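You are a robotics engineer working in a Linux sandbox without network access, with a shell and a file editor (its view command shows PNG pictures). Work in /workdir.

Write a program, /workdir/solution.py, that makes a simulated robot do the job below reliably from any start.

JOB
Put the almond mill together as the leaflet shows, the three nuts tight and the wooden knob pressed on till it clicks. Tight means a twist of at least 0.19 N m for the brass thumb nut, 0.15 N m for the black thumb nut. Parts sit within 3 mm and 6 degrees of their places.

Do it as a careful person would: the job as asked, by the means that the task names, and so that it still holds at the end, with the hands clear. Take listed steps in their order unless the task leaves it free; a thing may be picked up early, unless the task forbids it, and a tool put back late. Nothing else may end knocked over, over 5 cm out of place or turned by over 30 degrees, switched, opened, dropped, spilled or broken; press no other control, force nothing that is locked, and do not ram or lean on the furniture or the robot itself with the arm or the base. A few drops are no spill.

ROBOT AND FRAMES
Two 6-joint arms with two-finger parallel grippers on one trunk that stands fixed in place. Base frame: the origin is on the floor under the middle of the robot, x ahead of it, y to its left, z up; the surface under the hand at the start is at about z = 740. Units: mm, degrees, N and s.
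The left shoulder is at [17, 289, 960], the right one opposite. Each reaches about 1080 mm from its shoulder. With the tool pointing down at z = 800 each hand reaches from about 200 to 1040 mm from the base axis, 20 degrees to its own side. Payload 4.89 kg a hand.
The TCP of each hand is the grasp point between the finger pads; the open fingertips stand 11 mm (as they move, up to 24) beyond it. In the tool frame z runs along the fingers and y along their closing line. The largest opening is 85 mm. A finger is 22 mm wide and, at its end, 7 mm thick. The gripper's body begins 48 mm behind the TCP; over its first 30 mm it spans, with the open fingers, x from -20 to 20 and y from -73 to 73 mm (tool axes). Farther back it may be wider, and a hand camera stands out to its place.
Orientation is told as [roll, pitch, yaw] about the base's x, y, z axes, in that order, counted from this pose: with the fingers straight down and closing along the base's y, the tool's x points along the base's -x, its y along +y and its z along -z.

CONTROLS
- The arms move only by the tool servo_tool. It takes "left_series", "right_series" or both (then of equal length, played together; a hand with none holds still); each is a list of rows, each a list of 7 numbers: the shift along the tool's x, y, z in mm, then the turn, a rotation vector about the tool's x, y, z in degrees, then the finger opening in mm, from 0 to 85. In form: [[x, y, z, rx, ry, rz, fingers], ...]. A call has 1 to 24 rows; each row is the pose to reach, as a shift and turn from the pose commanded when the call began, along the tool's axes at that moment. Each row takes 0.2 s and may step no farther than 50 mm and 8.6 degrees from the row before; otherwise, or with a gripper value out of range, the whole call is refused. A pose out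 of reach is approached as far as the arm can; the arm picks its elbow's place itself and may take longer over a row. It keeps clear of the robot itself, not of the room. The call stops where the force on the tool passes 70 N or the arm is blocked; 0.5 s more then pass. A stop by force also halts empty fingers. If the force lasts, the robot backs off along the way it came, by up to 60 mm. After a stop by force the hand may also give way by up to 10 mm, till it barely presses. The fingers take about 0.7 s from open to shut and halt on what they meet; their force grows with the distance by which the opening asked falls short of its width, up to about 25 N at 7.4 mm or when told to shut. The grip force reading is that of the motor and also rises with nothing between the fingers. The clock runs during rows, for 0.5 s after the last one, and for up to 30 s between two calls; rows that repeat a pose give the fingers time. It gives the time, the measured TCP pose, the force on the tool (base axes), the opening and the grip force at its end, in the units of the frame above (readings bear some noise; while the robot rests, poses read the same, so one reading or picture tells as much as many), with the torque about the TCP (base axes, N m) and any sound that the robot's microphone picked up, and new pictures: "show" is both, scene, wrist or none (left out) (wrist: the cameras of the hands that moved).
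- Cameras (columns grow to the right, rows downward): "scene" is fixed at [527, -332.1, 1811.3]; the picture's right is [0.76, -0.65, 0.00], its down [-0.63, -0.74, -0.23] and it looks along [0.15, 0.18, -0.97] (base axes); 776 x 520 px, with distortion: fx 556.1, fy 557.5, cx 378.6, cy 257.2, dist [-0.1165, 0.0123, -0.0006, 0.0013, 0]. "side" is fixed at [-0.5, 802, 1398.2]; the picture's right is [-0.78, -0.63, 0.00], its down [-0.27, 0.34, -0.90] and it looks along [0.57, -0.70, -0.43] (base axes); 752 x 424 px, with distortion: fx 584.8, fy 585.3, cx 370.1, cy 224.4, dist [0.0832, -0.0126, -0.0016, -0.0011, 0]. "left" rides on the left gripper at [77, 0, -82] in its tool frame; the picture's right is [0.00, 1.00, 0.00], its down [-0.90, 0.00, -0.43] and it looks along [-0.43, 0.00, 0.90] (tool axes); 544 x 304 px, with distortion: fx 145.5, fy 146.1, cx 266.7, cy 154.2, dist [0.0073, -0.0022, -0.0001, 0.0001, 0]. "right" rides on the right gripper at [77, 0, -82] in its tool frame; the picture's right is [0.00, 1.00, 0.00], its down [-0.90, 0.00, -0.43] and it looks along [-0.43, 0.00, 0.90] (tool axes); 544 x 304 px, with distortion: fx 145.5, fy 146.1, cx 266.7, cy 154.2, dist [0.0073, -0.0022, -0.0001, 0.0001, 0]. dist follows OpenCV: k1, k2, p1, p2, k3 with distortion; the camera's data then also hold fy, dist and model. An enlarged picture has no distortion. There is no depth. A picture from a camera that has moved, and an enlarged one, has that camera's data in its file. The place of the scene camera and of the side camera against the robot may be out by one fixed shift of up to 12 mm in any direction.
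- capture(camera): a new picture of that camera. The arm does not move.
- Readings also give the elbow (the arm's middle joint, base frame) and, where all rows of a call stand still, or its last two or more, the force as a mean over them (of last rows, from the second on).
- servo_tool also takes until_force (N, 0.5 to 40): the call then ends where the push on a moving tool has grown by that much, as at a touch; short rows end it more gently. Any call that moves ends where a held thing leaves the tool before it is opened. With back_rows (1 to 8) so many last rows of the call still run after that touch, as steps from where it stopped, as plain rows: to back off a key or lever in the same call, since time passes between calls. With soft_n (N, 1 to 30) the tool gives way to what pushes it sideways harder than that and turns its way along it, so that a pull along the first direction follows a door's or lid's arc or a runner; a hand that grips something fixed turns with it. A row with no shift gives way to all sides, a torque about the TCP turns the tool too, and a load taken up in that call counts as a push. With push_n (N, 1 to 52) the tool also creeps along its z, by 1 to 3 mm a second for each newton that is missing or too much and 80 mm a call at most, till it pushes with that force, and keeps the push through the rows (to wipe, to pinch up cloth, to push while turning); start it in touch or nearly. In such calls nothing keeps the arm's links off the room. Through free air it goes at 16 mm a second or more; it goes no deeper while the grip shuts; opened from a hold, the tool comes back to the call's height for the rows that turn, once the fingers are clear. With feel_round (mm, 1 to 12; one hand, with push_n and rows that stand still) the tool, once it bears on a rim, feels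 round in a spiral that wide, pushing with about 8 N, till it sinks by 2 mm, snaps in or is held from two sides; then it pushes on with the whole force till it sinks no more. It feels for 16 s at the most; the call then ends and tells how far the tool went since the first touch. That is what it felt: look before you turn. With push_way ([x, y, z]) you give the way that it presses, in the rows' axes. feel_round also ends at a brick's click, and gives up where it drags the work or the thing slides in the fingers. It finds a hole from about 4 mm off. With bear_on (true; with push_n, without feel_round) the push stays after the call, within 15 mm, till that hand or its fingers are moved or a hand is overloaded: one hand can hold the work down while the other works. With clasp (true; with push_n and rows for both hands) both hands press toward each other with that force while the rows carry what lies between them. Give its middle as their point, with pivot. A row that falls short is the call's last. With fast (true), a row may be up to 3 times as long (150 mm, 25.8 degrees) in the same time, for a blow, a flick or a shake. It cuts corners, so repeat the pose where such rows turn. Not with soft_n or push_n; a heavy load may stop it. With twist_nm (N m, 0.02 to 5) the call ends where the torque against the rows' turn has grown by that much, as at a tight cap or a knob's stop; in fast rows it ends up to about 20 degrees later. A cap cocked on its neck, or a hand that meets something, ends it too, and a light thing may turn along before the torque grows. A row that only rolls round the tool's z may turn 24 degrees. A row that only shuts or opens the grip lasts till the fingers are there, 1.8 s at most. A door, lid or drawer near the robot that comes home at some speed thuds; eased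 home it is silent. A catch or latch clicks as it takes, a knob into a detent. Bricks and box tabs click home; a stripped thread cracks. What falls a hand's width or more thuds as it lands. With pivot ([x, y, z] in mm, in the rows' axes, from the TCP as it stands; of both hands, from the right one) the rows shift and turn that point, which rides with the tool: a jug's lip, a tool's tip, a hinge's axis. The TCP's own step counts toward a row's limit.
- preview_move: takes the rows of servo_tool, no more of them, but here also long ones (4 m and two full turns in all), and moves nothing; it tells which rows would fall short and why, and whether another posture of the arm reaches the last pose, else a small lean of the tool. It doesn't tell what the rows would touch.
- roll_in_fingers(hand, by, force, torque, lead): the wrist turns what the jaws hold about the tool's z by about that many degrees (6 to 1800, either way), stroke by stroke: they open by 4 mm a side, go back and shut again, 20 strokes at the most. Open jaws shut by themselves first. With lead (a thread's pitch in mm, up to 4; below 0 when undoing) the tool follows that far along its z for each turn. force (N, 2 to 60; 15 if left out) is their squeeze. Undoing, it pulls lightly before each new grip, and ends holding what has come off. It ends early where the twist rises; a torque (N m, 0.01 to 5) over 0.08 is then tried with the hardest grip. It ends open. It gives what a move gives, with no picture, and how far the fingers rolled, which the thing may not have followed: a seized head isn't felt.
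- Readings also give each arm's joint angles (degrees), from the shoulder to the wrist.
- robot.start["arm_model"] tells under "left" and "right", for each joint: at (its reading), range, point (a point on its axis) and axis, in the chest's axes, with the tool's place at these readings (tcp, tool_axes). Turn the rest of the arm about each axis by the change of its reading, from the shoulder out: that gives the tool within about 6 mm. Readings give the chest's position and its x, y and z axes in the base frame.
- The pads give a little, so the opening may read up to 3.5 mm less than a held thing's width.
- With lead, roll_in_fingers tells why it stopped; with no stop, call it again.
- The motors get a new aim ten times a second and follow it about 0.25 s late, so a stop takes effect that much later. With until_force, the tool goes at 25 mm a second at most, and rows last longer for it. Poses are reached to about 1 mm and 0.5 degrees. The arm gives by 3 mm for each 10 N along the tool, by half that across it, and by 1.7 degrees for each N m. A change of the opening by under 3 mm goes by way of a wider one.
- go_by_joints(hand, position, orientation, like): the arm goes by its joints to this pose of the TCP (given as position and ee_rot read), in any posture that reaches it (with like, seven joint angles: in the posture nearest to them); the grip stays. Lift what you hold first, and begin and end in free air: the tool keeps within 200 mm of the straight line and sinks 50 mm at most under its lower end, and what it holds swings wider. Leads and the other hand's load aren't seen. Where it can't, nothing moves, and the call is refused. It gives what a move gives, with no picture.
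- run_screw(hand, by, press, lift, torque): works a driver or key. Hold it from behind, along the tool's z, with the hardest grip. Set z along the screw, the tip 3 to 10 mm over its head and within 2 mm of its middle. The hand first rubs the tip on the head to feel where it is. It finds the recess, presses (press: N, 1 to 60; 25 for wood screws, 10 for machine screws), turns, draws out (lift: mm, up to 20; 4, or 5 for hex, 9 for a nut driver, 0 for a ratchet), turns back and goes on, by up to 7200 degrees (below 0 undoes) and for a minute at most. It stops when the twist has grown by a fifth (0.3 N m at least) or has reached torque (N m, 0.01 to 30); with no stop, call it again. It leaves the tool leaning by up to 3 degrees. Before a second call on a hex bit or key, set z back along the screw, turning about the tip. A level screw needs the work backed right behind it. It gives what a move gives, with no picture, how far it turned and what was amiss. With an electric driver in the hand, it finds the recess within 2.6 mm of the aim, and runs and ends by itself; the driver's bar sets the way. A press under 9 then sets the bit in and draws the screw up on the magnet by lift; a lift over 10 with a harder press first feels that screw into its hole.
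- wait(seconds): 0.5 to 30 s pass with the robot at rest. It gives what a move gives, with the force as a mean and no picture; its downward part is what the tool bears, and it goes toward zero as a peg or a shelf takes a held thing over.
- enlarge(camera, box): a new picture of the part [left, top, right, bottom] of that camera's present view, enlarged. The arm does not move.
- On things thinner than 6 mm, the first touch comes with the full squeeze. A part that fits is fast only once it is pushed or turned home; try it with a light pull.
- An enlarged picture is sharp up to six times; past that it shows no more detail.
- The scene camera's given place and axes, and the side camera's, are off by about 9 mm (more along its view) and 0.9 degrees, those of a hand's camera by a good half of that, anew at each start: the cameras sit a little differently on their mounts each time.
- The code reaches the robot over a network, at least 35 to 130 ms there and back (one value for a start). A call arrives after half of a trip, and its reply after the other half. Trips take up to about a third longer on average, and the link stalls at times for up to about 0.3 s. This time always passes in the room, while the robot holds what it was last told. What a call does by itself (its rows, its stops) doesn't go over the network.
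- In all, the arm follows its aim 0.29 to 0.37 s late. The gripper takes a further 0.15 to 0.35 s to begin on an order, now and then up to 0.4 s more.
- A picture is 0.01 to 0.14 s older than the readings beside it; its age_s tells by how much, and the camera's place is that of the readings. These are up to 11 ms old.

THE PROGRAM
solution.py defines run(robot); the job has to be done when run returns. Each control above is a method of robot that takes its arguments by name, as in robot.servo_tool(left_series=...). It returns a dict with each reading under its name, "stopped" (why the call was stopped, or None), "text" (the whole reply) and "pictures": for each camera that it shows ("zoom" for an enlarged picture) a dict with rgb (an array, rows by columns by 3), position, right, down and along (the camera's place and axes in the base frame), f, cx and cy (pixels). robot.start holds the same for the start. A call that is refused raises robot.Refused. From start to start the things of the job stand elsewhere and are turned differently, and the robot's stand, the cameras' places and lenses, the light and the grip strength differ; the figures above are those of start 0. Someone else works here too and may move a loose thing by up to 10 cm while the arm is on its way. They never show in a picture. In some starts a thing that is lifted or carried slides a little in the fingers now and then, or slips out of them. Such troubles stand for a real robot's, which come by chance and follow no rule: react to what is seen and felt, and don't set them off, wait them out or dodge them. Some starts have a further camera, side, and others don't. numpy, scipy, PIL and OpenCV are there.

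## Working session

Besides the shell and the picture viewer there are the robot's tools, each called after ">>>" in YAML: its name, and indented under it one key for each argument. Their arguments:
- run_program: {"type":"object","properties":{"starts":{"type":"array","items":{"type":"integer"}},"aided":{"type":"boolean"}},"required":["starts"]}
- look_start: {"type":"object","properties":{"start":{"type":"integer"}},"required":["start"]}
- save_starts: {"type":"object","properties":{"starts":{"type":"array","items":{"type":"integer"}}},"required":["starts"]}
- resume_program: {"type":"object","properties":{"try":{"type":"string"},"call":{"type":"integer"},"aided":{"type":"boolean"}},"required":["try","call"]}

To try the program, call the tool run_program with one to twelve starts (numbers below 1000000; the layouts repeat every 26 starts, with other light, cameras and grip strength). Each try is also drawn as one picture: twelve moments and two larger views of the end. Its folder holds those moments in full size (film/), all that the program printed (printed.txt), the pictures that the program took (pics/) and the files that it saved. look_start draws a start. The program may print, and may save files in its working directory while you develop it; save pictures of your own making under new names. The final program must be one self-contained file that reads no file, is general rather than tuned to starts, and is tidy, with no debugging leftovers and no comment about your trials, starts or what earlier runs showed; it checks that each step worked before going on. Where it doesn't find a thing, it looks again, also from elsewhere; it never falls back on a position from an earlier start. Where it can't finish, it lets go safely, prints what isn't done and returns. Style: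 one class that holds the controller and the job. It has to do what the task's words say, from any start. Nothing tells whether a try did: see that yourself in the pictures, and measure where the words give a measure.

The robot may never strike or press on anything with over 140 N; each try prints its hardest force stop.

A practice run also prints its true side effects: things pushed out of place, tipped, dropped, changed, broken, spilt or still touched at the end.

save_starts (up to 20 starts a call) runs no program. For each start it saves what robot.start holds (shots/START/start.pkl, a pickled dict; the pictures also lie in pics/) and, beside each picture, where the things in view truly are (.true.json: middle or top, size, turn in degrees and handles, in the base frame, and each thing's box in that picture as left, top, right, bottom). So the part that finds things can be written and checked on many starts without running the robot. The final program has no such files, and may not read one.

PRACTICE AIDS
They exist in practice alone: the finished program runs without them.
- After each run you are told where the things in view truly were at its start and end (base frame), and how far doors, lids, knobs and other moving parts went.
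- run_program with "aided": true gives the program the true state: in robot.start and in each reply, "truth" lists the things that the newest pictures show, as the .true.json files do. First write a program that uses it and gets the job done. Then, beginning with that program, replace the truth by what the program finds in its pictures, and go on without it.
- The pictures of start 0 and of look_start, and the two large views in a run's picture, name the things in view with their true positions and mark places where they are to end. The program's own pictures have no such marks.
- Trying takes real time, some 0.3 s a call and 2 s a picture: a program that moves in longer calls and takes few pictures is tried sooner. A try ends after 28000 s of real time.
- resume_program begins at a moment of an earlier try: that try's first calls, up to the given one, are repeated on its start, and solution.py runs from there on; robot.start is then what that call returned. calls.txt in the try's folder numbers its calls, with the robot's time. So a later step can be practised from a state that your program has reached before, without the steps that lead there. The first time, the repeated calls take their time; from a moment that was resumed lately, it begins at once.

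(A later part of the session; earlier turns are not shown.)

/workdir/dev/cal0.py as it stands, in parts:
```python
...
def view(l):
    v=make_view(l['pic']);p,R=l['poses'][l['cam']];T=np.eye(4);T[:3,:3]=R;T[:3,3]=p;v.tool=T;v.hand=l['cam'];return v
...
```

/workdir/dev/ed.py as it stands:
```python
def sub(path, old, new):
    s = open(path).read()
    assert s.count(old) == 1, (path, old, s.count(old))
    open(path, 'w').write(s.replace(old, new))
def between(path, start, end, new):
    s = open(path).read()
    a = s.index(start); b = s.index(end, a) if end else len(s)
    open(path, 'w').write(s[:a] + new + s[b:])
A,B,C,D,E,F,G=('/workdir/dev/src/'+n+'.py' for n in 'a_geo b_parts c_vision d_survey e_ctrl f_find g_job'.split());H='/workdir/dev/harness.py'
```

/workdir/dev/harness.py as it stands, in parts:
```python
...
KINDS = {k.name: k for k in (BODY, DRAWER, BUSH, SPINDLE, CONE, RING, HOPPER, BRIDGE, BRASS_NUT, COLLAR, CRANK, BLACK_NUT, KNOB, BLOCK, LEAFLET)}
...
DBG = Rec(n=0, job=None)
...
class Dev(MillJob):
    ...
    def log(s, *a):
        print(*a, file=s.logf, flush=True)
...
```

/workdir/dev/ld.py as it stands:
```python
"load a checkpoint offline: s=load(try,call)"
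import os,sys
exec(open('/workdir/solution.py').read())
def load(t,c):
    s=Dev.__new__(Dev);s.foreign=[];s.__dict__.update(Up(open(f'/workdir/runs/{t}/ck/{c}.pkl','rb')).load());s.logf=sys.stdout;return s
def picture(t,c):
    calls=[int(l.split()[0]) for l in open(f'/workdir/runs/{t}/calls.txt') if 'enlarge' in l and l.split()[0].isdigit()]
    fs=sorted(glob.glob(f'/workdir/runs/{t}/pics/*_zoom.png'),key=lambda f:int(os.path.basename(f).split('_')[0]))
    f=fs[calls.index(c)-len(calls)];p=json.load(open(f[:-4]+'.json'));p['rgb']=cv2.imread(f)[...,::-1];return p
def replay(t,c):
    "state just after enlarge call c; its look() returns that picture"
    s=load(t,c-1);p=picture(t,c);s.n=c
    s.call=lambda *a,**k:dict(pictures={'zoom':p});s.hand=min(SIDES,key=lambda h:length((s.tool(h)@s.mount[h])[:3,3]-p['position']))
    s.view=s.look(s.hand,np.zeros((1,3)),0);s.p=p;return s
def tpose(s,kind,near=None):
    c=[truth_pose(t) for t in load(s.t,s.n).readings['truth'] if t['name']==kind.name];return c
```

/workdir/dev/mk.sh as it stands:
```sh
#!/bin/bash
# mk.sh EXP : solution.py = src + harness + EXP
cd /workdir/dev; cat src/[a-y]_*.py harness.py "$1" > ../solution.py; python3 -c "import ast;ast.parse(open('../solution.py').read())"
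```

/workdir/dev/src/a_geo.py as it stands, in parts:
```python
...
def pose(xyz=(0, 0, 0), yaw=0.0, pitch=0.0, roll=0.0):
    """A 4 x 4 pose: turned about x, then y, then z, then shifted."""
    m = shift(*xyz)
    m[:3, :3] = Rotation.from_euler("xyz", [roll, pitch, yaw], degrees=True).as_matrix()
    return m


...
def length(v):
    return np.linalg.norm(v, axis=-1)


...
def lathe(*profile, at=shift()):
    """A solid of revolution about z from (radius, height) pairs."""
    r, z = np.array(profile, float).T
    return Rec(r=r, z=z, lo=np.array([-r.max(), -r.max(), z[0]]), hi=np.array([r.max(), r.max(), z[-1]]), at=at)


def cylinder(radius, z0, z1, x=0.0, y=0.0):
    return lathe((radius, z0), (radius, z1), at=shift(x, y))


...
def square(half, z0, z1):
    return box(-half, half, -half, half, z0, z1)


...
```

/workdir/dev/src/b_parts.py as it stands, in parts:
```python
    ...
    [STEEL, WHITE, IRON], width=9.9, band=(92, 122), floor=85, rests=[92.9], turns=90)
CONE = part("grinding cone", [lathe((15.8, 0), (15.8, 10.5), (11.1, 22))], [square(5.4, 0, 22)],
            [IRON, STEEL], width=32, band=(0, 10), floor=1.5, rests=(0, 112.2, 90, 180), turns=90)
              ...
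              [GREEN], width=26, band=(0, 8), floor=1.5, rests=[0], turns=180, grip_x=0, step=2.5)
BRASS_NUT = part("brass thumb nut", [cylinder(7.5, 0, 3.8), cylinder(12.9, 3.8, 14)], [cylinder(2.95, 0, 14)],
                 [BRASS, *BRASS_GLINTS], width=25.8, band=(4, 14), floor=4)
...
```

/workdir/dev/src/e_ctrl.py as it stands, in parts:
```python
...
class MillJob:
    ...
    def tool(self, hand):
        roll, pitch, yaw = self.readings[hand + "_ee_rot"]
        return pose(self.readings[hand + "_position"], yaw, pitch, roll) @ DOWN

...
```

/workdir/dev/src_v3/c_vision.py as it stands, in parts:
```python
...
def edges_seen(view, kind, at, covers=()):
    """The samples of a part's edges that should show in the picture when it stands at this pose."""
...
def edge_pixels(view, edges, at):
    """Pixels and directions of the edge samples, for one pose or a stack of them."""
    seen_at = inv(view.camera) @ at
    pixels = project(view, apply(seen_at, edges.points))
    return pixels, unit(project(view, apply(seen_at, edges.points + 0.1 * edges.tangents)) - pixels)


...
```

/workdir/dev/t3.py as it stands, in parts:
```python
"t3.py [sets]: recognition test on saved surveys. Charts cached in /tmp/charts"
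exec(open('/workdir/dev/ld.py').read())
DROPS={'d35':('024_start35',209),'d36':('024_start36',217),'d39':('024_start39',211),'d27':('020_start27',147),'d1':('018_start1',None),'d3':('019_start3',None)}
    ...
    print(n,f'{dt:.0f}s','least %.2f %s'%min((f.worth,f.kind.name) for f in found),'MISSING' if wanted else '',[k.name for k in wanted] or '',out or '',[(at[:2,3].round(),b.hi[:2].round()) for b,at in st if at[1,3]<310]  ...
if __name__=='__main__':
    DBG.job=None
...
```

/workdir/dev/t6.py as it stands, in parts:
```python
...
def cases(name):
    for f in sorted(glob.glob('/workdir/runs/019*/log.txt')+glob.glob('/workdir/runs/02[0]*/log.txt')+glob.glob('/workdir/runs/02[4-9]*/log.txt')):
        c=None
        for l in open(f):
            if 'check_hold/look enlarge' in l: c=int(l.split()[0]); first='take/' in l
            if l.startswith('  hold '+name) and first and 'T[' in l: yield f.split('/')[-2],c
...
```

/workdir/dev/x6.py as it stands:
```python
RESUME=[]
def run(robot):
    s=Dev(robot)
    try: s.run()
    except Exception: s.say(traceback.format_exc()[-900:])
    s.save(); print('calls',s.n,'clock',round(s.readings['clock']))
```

```bash
cd /workdir/dev; grep -H "  seen" ../runs/019*/log.txt ../runs/020*/log.txt | sed 's/.*runs.//; s/log.txt:  seen//' | sort -k2,3 | cut -c1-150 | awk '{print}' | head -100
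```

```text
019_start15/ black thumb nut [ 0.08  0.76  0.01 -0.07 -0.16  0.  ] 0.72 151 T[-0.07  0.45  0.5 ] yaw 0 tilt 0
019_start3/ black thumb nut [-0.44 -1.55  0.04 -0.07 -0.06 -0.  ] 0.71 151 T[-1.   -1.4   0.56] yaw -0 tilt 1
019_start7/ black thumb nut [-0.53  0.97  0.03 -0.02 -0.03 -0.  ] 0.66 152 T[-1.48  1.02  0.79] yaw 0 tilt 1
020_start28/ black thumb nut [-1.76  1.99 -0.14 -0.16 -0.12  0.  ] 0.77 151 T[-1.23  1.51  0.43] yaw 0 tilt 0
020_start30/ black thumb nut [-0.61  0.09 -0.04  0.03  0.07 -0.  ] 0.7 151 T[-0.86  0.89  0.44] yaw 0 tilt 1
020_start31/ black thumb nut [-0.31  0.76  0.04  0.04 -0.09  0.  ] 0.59 152 T[-0.95 -0.24  0.51] yaw 0 tilt 0
020_start34/ black thumb nut [ 0.38 -1.49 -0.07 -0.01  0.11  0.  ] 0.65 151 T[-0.83 -0.35  0.46] yaw -0 tilt 1
019_start15/ brass thumb nut [ 0.25 -0.3  -0.21  0.1  -0.02 -0.01] 0.61 113 T[ 0.06 -0.81 -0.1 ] yaw -0 tilt 0
019_start15/ brass thumb nut [ 0.46 -0.12 -0.1   0.02 -0.08  0.  ] 0.53 113 T[ 0.03 -0.4  -0.1 ] yaw -0 tilt 0
019_start3/ brass thumb nut [ 0.88  0.56  0.09  0.03 -0.05  0.01] 0.56 112 T[ 0.83  0.83 -0.04] yaw -0 tilt 0
019_start3/ brass thumb nut [-0.16  0.02 -0.26  0.11 -0.03  0.  ] 0.64 113 T[ 0.24 -0.18 -0.04] yaw -0 tilt 0
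019_start7/ brass thumb nut [-0.03  0.14 -0.06  0.18 -0.01 -0.  ] 0.58 113 T[-0.16  0.03  0.19] yaw -0 tilt 0
019_start7/ brass thumb nut [-0.25 -0.21 -0.13 -0.02 -0.11  0.  ] 0.63 113 T[-0.12  0.01  0.19] yaw 0 tilt 0
020_start28/ brass thumb nut [ 0.2   1.01 -0.19  0.05 -0.05 -0.  ] 0.57 113 T[ 1.18  0.74 -0.17] yaw 0 tilt 0
020_start28/ brass thumb nut [-0.76  0.12  0.06 -0.12  0.03  0.  ] 0.5 113 T[-0.35  0.85 -0.17] yaw -0 tilt 0
020_start30/ brass thumb nut [ 0.1  -0.33  0.09  0.12 -0.03 -0.01] 0.54 113 T[-0.43 -0.05 -0.16] yaw -0 tilt 0
020_start30/ brass thumb nut [-0.1  -0.6  -0.28  0.1   0.05  0.01] 0.58 113 T[-0.49 -0.19 -0.16] yaw -0 tilt 0
020_start31/ brass thumb nut [ 1.02  0.54  0.15  0.03 -0.22  0.  ] 0.58 113 T[ 0.43  0.91 -0.09] yaw 0 tilt 0
020_start31/ brass thumb nut [-0.09 -0.3  -0.07  0.12 -0.1   0.  ] 0.62 113 T[-0.05  0.01 -0.09] yaw 0 tilt 0
020_start34/ brass thumb nut [ 0.5  -0.18 -0.08  0.03 -0.08  0.  ] 0.54 113 T[-0.08 -0.31 -0.14] yaw -0 tilt 0
020_start34/ brass thumb nut [ 0.69 -0.44 -0.22  0.03 -0.15  0.01] 0.6 113 T[ 0.47 -0.69 -0.14] yaw -0 tilt 0
019_start15/ bronze bush [-0.31  0.34 -0.18 -0.19  0.11  0.  ] 0.86 83 T[-0.17 -0.31  0.4 ] yaw 0 tilt 0
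019_start15/ bronze bush [-0.88  0.16  0.22 -0.04 -0.13 -0.  ] 0.84 62 T[-0.21  0.45 -0.1 ] yaw -0 tilt 0
019_start3/ bronze bush [ 0.02  0.62 -0.16  0.08  0.26  0.  ] 0.71 83 T[-0.38  1.13  0.46] yaw 0 tilt 0
019_start3/ bronze bush [ 0.12 -0.08  0.04  0.02 -0.01  0.  ] 0.91 55 T[ 0.33 -0.22 -0.04] yaw 0 tilt 0
019_start7/ bronze bush [ 0.6  -0.08  0.24  0.02  0.27 -0.  ] 0.8 61 T[-0.14  0.24  0.19] yaw 0 tilt 0
019_start7/ bronze bush [-0.34  0.97 -0.39  0.06  0.37 -0.  ] 0.89 83 T[-1.49  0.07  0.69] yaw 0 tilt 0
020_start26/ bronze bush [ 0.03 -0.37 -0.11  0.06  0.22 -0.  ] 0.77 83 T[-0.3  -0.61  0.26] yaw 0 tilt 0
020_start27/ bronze bush [ 0.33  0.24 -0.44 -0.37  0.24 -0.  ] 0.89 83 T[-0.22  0.18  0.32] yaw -0 tilt 0
020_start28/ bronze bush [ 0.61  0.82 -0.63 -0.28  0.51  0.  ] 0.96 83 T[0.2  0.69 0.33] yaw -0 tilt 0
020_start28/ bronze bush [-0.89  0.64  0.18 -0.02 -0.11 -0.  ] 0.82 62 T[ 0.3   0.88 -0.17] yaw -0 tilt 0
020_start30/ bronze bush [ 0.72 -0.15 -0.12 -0.01  0.24 -0.  ] 0.69 83 T[-0.21 -0.2   0.34] yaw 0 tilt 0
020_start30/ bronze bush [-0.52  0.24  0.    0.14 -0.2   0.  ] 0.75 61 T[-0.95 -0.12 -0.16] yaw -0 tilt 0
020_start31/ bronze bush [ 0.08 -0.94  0.34 -0.09 -0.24 -0.  ] 0.85 59 T[-0.4  -0.73 -0.09] yaw 0 tilt 0
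020_start31/ bronze bush [-0.22  0.22  0.02  0.06  0.02  0.  ] 0.7 83 T[-0.55  0.98  0.41] yaw 0 tilt 0
020_start34/ bronze bush [ 0.15  0.71 -0.2  -0.03  0.28 -0.  ] 0.69 83 T[0.03 0.89 0.36] yaw 0 tilt 0
020_start34/ bronze bush [-0.53  0.48  0.17 -0.01 -0.09 -0.  ] 0.9 63 T[ 0.16  0.53 -0.14] yaw -0 tilt 0
019_start15/ grinding cone [  0.12  -0.25  -0.07   0.1    0.08 -15.03] 0.38 112 T[ 0.14 -0.2   0.2 ] yaw -2 tilt 0
019_start3/ grinding cone [-0.04  0.24 -0.04  0.1   0.12  1.32] 0.52 113 T[-1.   -0.13  0.26] yaw -0 tilt 0
019_start7/ grinding cone [ 0.31  0.72 -0.11  0.07  0.03 -0.72] 0.49 112 T[-1.18  1.2   0.49] yaw 1 tilt 0
020_start26/ grinding cone [ 1.27  0.55  0.06  0.03 -0.01 -5.2 ] 0.49 117 T[0.47 0.37 0.06] yaw 5 tilt 0
020_start28/ grinding cone [-0.15  0.12 -0.09 -0.01  0.13  4.4 ] 0.43 114 T[-0.28 -0.51  0.13] yaw 3 tilt 0
020_start30/ grinding cone [ 0.29  0.5  -0.02  0.03 -0.01 -0.89] 0.48 62 T[0.1  0.46 0.14] yaw -0 tilt 0
020_start31/ grinding cone [0.01 1.17 0.01 0.12 0.09 0.51] 0.46 113 T[-0.38  0.16  0.21] yaw -1 tilt 0
020_start34/ grinding cone [-1.28 -0.06 -0.01 -0.09  0.02 -7.62] 0.5 117 T[-0.21  0.61  0.16] yaw -1 tilt 0
019_start15/ grinding ring [-0.55 -0.76 -0.35 -0.03  0.52 -0.01] 0.69 154 T[ 0.23 -0.13  0.4 ] yaw 0 tilt 0
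019_start3/ grinding ring [-0.73 -0.17  0.12 -0.13  0.11  0.01] 0.73 151 T[-0.9  -0.12  0.46] yaw -0 tilt 0
019_start7/ grinding ring [-0.21 -0.5  -0.48 -0.13  0.28  0.01] 0.73 152 T[-0.25  0.17  0.69] yaw 0 tilt 0
020_start26/ grinding ring [ 0.54  0.38 -0.49  0.33 -0.13 -0.  ] 0.75 154 T[-0.54  0.27  0.26] yaw -0 tilt 0
020_start28/ grinding ring [ 0.25  0.37 -0.6  -0.25  0.31 -0.  ] 0.75 153 T[0.75 0.37 0.33] yaw 0 tilt 0
020_start30/ grinding ring [ 0.32  0.09 -0.25 -0.01 -0.1   0.  ] 0.94 97 T[ 1.14 -0.5   0.34] yaw 0 tilt 0
020_start31/ grinding ring [-1.11  0.05 -0.37 -0.05  0.37  0.01] 0.7 152 T[-0.32  0.06  0.41] yaw 0 tilt 0
020_start34/ grinding ring [-0.47 -0.28  0.15 -0.07  0.16  0.  ] 0.74 151 T[-1.04 -0.57  0.36] yaw 0 tilt 0
019_start15/ mill bridge [-0.17 -0.95 -0.15 -0.03 -0.05 -0.43] 0.95 150 T[ 0.44  0.27 -0.1 ] yaw -0 tilt 0
019_start3/ mill bridge [-0.44 -0.11 -0.32 -0.    0.24 -0.61] 0.96 150 T[ 0.24 -0.16 -0.04] yaw -0 tilt 0
019_start7/ mill bridge [ 0.98 -0.64 -0.33  0.02  0.08  0.03] 0.95 140 T[0.72 1.09 0.19] yaw 0 tilt 0
020_start28/ mill bridge [ 0.56 -0.67  0.1   0.02  0.01 -0.14] 0.94 139 T[ 0.68  0.25 -0.17] yaw -1 tilt 0
020_start30/ mill bridge [ 0.42 -0.43  0.13 -0.02 -0.09 -0.15] 0.97 152 T[ 0.17  0.89 -0.16] yaw -0 tilt 0
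020_start31/ mill bridge [-0.5  -0.49  0.24  0.01  0.07  0.11] 0.96 151 T[ 0.62 -1.03 -0.09] yaw 0 tilt 0
020_start34/ mill bridge [ 0.02  0.18 -0.31  0.01 -0.07 -0.35] 0.96 149 T[-0.02  0.45 -0.14] yaw -0 tilt 0
019_start15/ mill hopper [ 0.78  0.23 -0.74 -0.06  0.15  0.01] 1.0 144 T[-0.82  0.85  0.4 ] yaw 0 tilt 0
019_start3/ mill hopper [-0.22 -0.44 -1.44 -0.17  0.32  0.  ] 0.99 144 T[ 0.15 -0.19  0.46] yaw -0 tilt 0
019_start7/ mill hopper [ 0.5  -0.06 -0.35 -0.11  0.32  0.03] 1.0 180 T[-0.25  0.18  0.69] yaw 0 tilt 0
020_start26/ mill hopper [ 1.16 -0.52 -0.65 -0.07  0.08  0.01] 1.0 144 T[-0.65 -0.63  0.26] yaw -0 tilt 0
020_start28/ mill hopper [ 0.69  0.26 -0.36 -0.11  0.3   0.01] 0.97 189 T[-0.25  0.36  0.33] yaw 0 tilt 0
020_start30/ mill hopper [ 0.27  0.62 -0.68 -0.05  0.12  0.01] 1.0 144 T[ 0.08 -0.03  0.34] yaw -0 tilt 0
020_start31/ mill hopper [ 0.62  0.03 -0.87 -0.03  0.24  0.  ] 1.0 144 T[ 0.66 -0.    0.41] yaw 0 tilt 0
020_start34/ mill hopper [-0.27  0.03 -1.25 -0.15  0.18  0.  ] 1.0 144 T[-0.02 -0.58  0.36] yaw -0 tilt 0
019_start15/ mill spindle [-0.04  0.31  0.05  0.12  0.04 -1.1 ] 0.74 262 T[-0.01 -0.35  0.4 ] yaw -2 tilt 0
019_start3/ mill spindle [ 0.02 -0.16  0.1   0.16 -0.06  2.  ] 0.8 271 T[-0.11 -0.33  0.46] yaw -0 tilt 0
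019_start7/ mill spindle [0.73 0.33 0.15 0.2  0.04 0.4 ] 0.87 272 T[-0.23  1.15  0.69] yaw 0 tilt 0
020_start26/ mill spindle [-0.43 -0.31  0.17 -0.07  0.15 -2.28] 0.84 268 T[ 0.65 -0.46  0.26] yaw -3 tilt 0
020_start27/ mill spindle [ 0.16  0.46 -0.12 -0.05 -0.1  -0.68] 0.83 270 T[-1.12  0.17  0.32] yaw -2 tilt 0
020_start28/ mill spindle [ 0.11 -0.39 -0.17 -0.02 -0.2  -0.75] 0.81 270 T[ 0.27 -0.43  0.33] yaw -2 tilt 0
020_start30/ mill spindle [ 0.59  0.18 -0.14  0.04 -0.06 -0.59] 0.81 267 T[-0.17 -0.02  0.34] yaw -3 tilt 0
020_start31/ mill spindle [ 0.8  -0.19 -0.08  0.24 -0.02  1.75] 0.82 269 T[-0.47  0.01  0.41] yaw -2 tilt 0
020_start34/ mill spindle [ 0.88  0.66  0.04 -0.09 -0.06 -0.44] 0.86 258 T[-0.22  0.83  0.36] yaw -1 tilt 0
019_start15/ red collar [0.34 0.08 0.1  0.11 0.02 0.  ] 0.75 109 T[-0.08  0.65 -0.1 ] yaw -0 tilt 0
019_start3/ red collar [-0.29  0.82  0.11  0.03  0.17 -0.  ] 0.85 113 T[-0.83  0.04 -0.04] yaw 0 tilt 0
019_start7/ red collar [ 1.64  0.8   0.01  0.06  0.16 -0.  ] 0.78 109 T[0.91 1.22 0.19] yaw 0 tilt 0
020_start28/ red collar [-0.61  0.14  0.11 -0.01  0.19  0.  ] 0.76 112 T[-0.77 -0.3  -0.17] yaw -0 tilt 0
020_start30/ red collar [-0.35  0.01  0.13  0.02  0.03  0.  ] 0.7 116 T[-1.   -0.2  -0.16] yaw -0 tilt 0
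020_start31/ red collar [-0.1   0.42 -0.   -0.17  0.06  0.  ] 0.77 111 T[-0.41  0.37 -0.09] yaw -0 tilt 0
020_start34/ red collar [ 0.27  0.83  0.01  0.01 -0.08 -0.  ] 0.64 110 T[ 0.22  0.6  -0.14] yaw -0 tilt 0
019_start15/ wooden knob [ 0.78  0.26  0.43  0.23  0.37 -0.  ] 0.88 147 T[-0.95 -0.54  0.5 ] yaw -0 tilt 1
019_start3/ wooden knob [ 1.78 -0.22 -0.04  0.16  0.44  0.01] 0.83 156 T[-1.6  -1.44 -0.44] yaw -0 tilt 1
019_start7/ wooden knob [ 0.79 -0.24  0.46  0.22  0.42 -0.01] 0.86 154 T[-0.76 -0.99  0.79] yaw -0 tilt 1
020_start28/ wooden knob [0.3  0.08 0.38 0.13 0.24 0.01] 0.87 151 T[-0.33 -0.12  0.43] yaw -0 tilt 1
020_start30/ wooden knob [-0.01 -0.37  0.31  0.28  0.33 -0.01] 0.95 151 T[-0.71 -0.7   0.44] yaw -0 tilt 1
020_start31/ wooden knob [ 2.14  0.74 -0.06  0.18  0.22  0.01] 0.77 156 T[-1.58 -1.7  -0.49] yaw -0 tilt 1
020_start34/ wooden knob [ 1.7  -0.14 -0.16 -0.33 -0.19 -0.  ] 0.65 188 T[-0.75 -0.88 -0.54] yaw -0 tilt 1
```

```bash
cd /workdir/dev; cat > t7.py <<'EOF'
"t7.py name who: crops with the model at the TRUE pose"
exec(open('/workdir/dev/ld.py').read()); DBG.job=None
def cases(name,who):
    for f in sorted(glob.glob('/workdir/runs/019*/log.txt')+glob.glob('/workdir/runs/02[0]*/log.txt')+glob.glob('/workdir/runs/02[4-9]*/log.txt')):
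        t=f.split('/')[-2]
        for l in open(f):
            if who in l and ' enlarge' in l and l.split()[0].isdigit(): c=int(l.split()[0]); last=c
            elif ' enlarge' in l: c=None
            if 'c' in dir() and c and (l.startswith('  hold '+name) or l.startswith('  seen '+name)): yield t,c; c=None
if __name__=='__main__':
    name,who=sys.argv[1:3]; k=KINDS[name]; ims=[]
    cs=list(cases(name,who)); cs=cs[::max(1,len(cs)//6)][:6]
    for t,c in cs:
        s=replay(t,c); s2=load(t,c)
        th=s2.load[s.hand] or min([x for x in s2.things if x.kind is k],key=lambda x:length(x.pose[:3,3]-s.tool(s.hand)[:3,3]))
        im=s.view.rgb[...,::-1].astype(np.uint8); im=np.clip(255*(im/255.)**.6,0,255).astype(np.uint8)
        px=edge_pixels(s.view,edges_seen(s.view,k,th.pose),th.pose)[0]; m=px.mean(0).astype(int); h=130
        big=cv2.resize(cv2.getRectSubPix(im,(2*h,2*h),tuple(map(float,m))),None,fx=2,fy=2,interpolation=cv2.INTER_CUBIC)
        for q in (px-m+h)*2-.5: cv2.circle(big,tuple(np.int32(q*16)),18,(0,0,255),-1,cv2.LINE_AA,4)
        cv2.putText(big,f'{t} {c}',(2,14),0,.5,(255,255,0)); ims.append(big)
    ims+=[ims[0]*0]*(-len(ims)%3); cv2.imwrite('a.png',np.vstack([np.hstack(ims[i:i+3]) for i in range(0,len(ims),3)]))
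EOF
python3 t7.py "brass thumb nut" check_hold; cp a.png b.png; python3 t7.py "grinding cone" check_
```

```text
(no output)
```

View /workdir/dev/b.png

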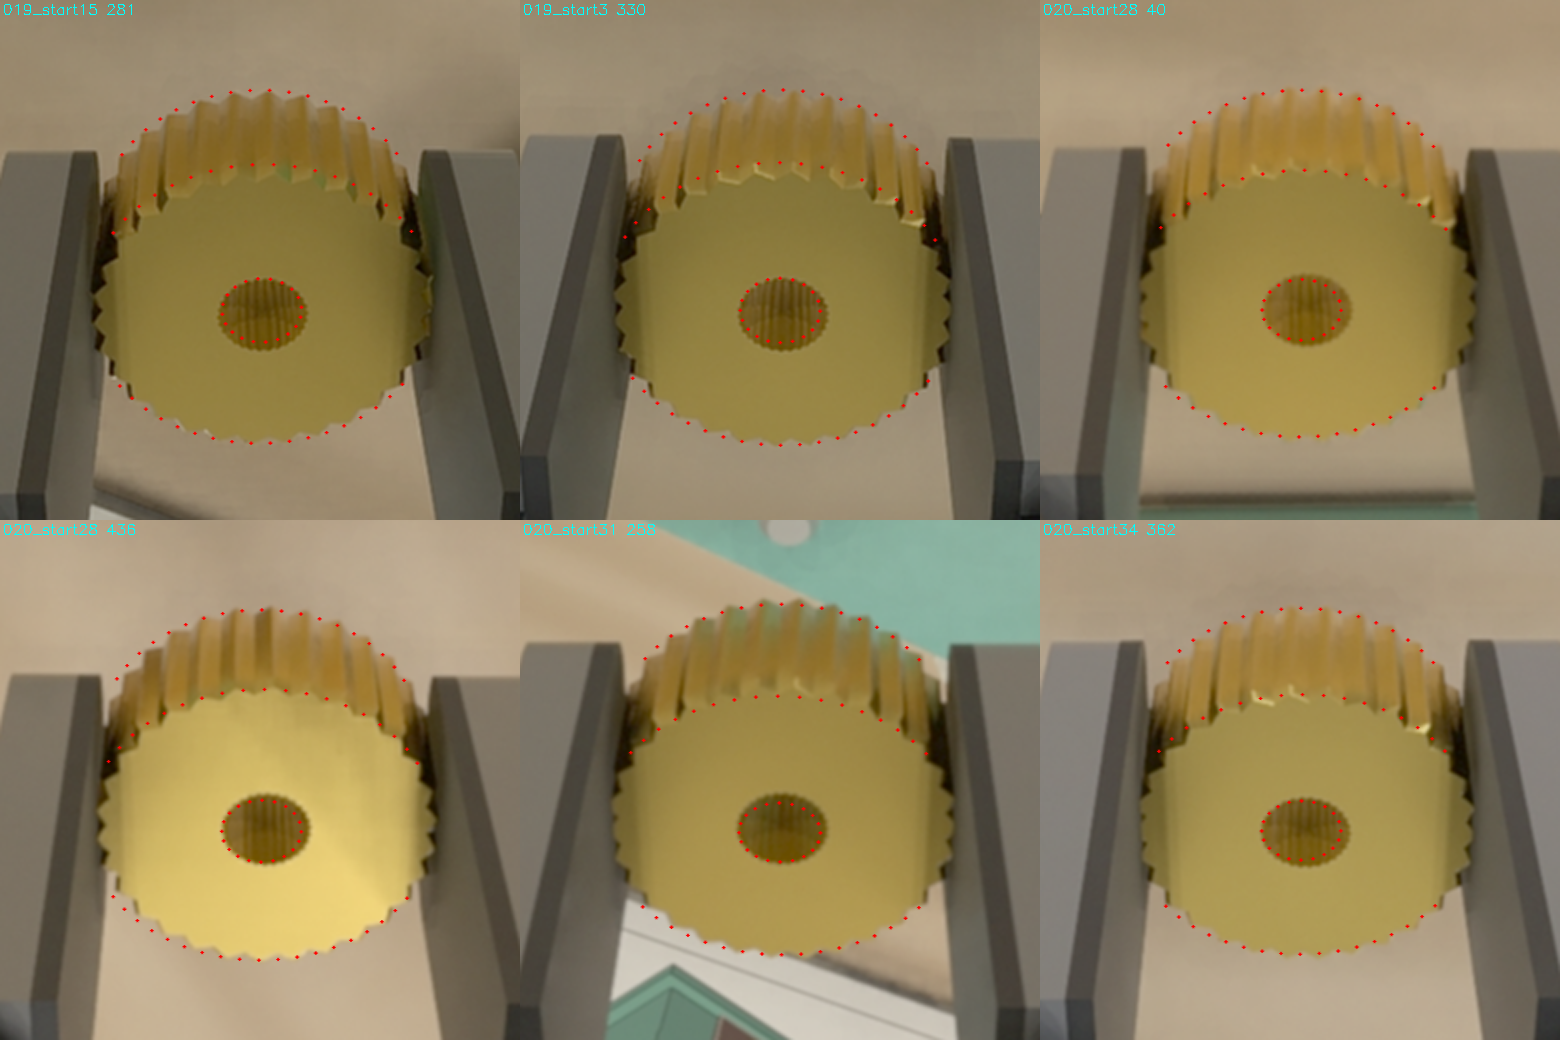

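View /workdir/dev/a.png

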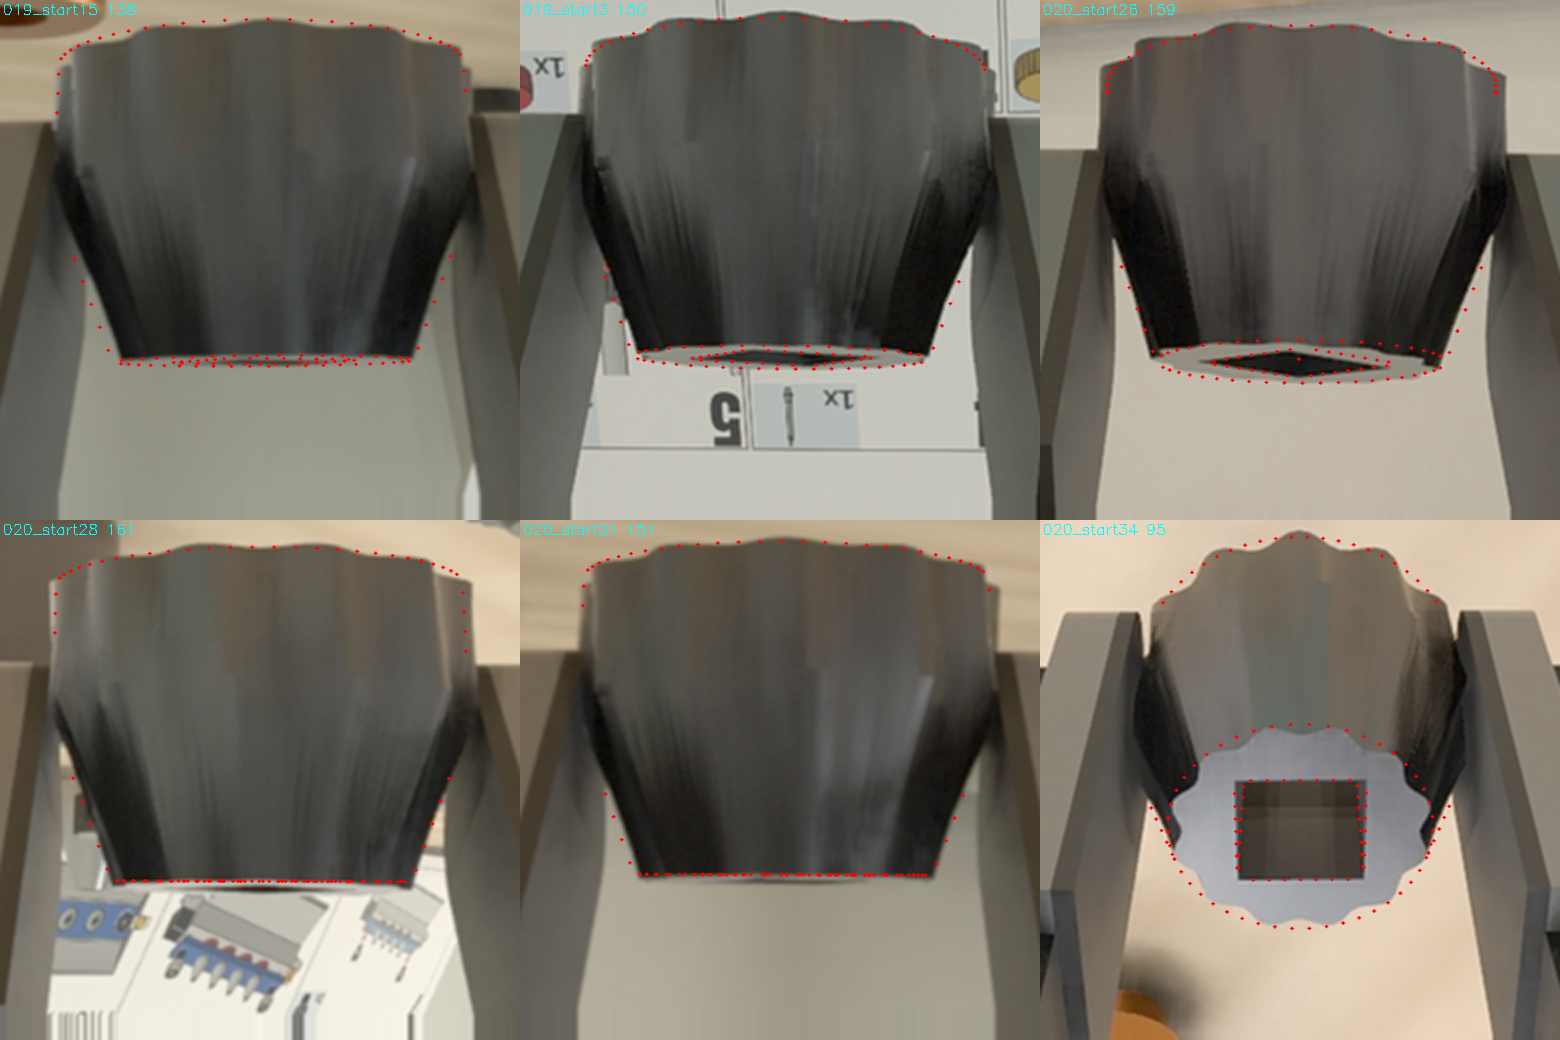

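```bash
cd /workdir/dev; export OMP_NUM_THREADS=1; cat > /tmp/e.py <<'EOF'
import sys; sys.path.insert(0,'/workdir/dev')
from ed import *
sub(B,"[cylinder(7.5, 0, 3.8), cylinder(12.9, 3.8, 14)], [cylinder(2.95, 0, 14)]","[cylinder(7.5, 0, 3.8), cylinder(12.55, 3.8, 14)], [cylinder(3.25, 0, 14)]")
sub(B,"[lathe((15.8, 0), (15.8, 10.5), (11.1, 22))], [square(5.4, 0, 22)]","[lathe((15.7, 0), (15.7, 10.5), (10.6, 22))], [square(5.6, 0, 22)]")
EOF
python3 /tmp/e.py; ./mk.sh x6.py; python3 t6.py "brass thumb nut" 1 0.6 0.4 0.3| cut -c1-330; python3 t6.py "grinding cone" 1 0.6 0.4 0.3| cut -c1-330; python3 t7.py "black thumb nut" check_; cp a.png b.png;  python3 t7.py "brass thumb nut" check_seated
```

```text
brass thumb nut 1 n 24 err before 0.70 after 1.35 max 6.5 | tilt err 1.2 max 2.5 | support 0.45 min 0.10 wider 0.67 [('_start7', 333, np.float64(0.5), np.float64(6.5)), ('start28', 275, np.float64(0.8), np.float64(2.5)), ('start36', 130, np.float64(1.3), np.float64(5.2))]
brass thumb nut 0.6 n 24 err before 0.70 after 0.98 max 3.0 | tilt err 2.1 max 3.7 | support 0.72 min 0.55 wider 0.88 [('start36', 130, np.float64(1.3), np.float64(3.0))]
brass thumb nut 0.4 n 24 err before 0.70 after 0.77 max 4.1 | tilt err 0.7 max 2.3 | support 0.88 min 0.78 wider 0.95 [('start36', 130, np.float64(1.3), np.float64(4.1))]
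brass thumb nut 0.3 n 24 err before 0.70 after 0.70 max 1.9 | tilt err 0.7 max 4.1 | support 0.94 min 0.82 wider 0.94 []
grinding cone 1 n 16 err before 0.72 after 1.11 max 3.6 | tilt err 0.9 max 3.7 | support 0.40 min 0.27 wider 0.52 [('_start3', 134, np.float64(1.2), np.float64(3.6))]
grinding cone 0.6 n 16 err before 0.72 after 1.07 max 2.9 | tilt err 1.0 max 4.0 | support 0.57 min 0.43 wider 0.66 [('start30', 153, np.float64(0.9), np.float64(2.9))]
grinding cone 0.4 n 16 err before 0.72 after 0.71 max 1.4 | tilt err 0.4 max 2.9 | support 0.73 min 0.60 wider 0.78 []
grinding cone 0.3 n 16 err before 0.72 after 0.78 max 1.5 | tilt err 0.3 max 1.8 | support 0.82 min 0.74 wider 0.84 []
```

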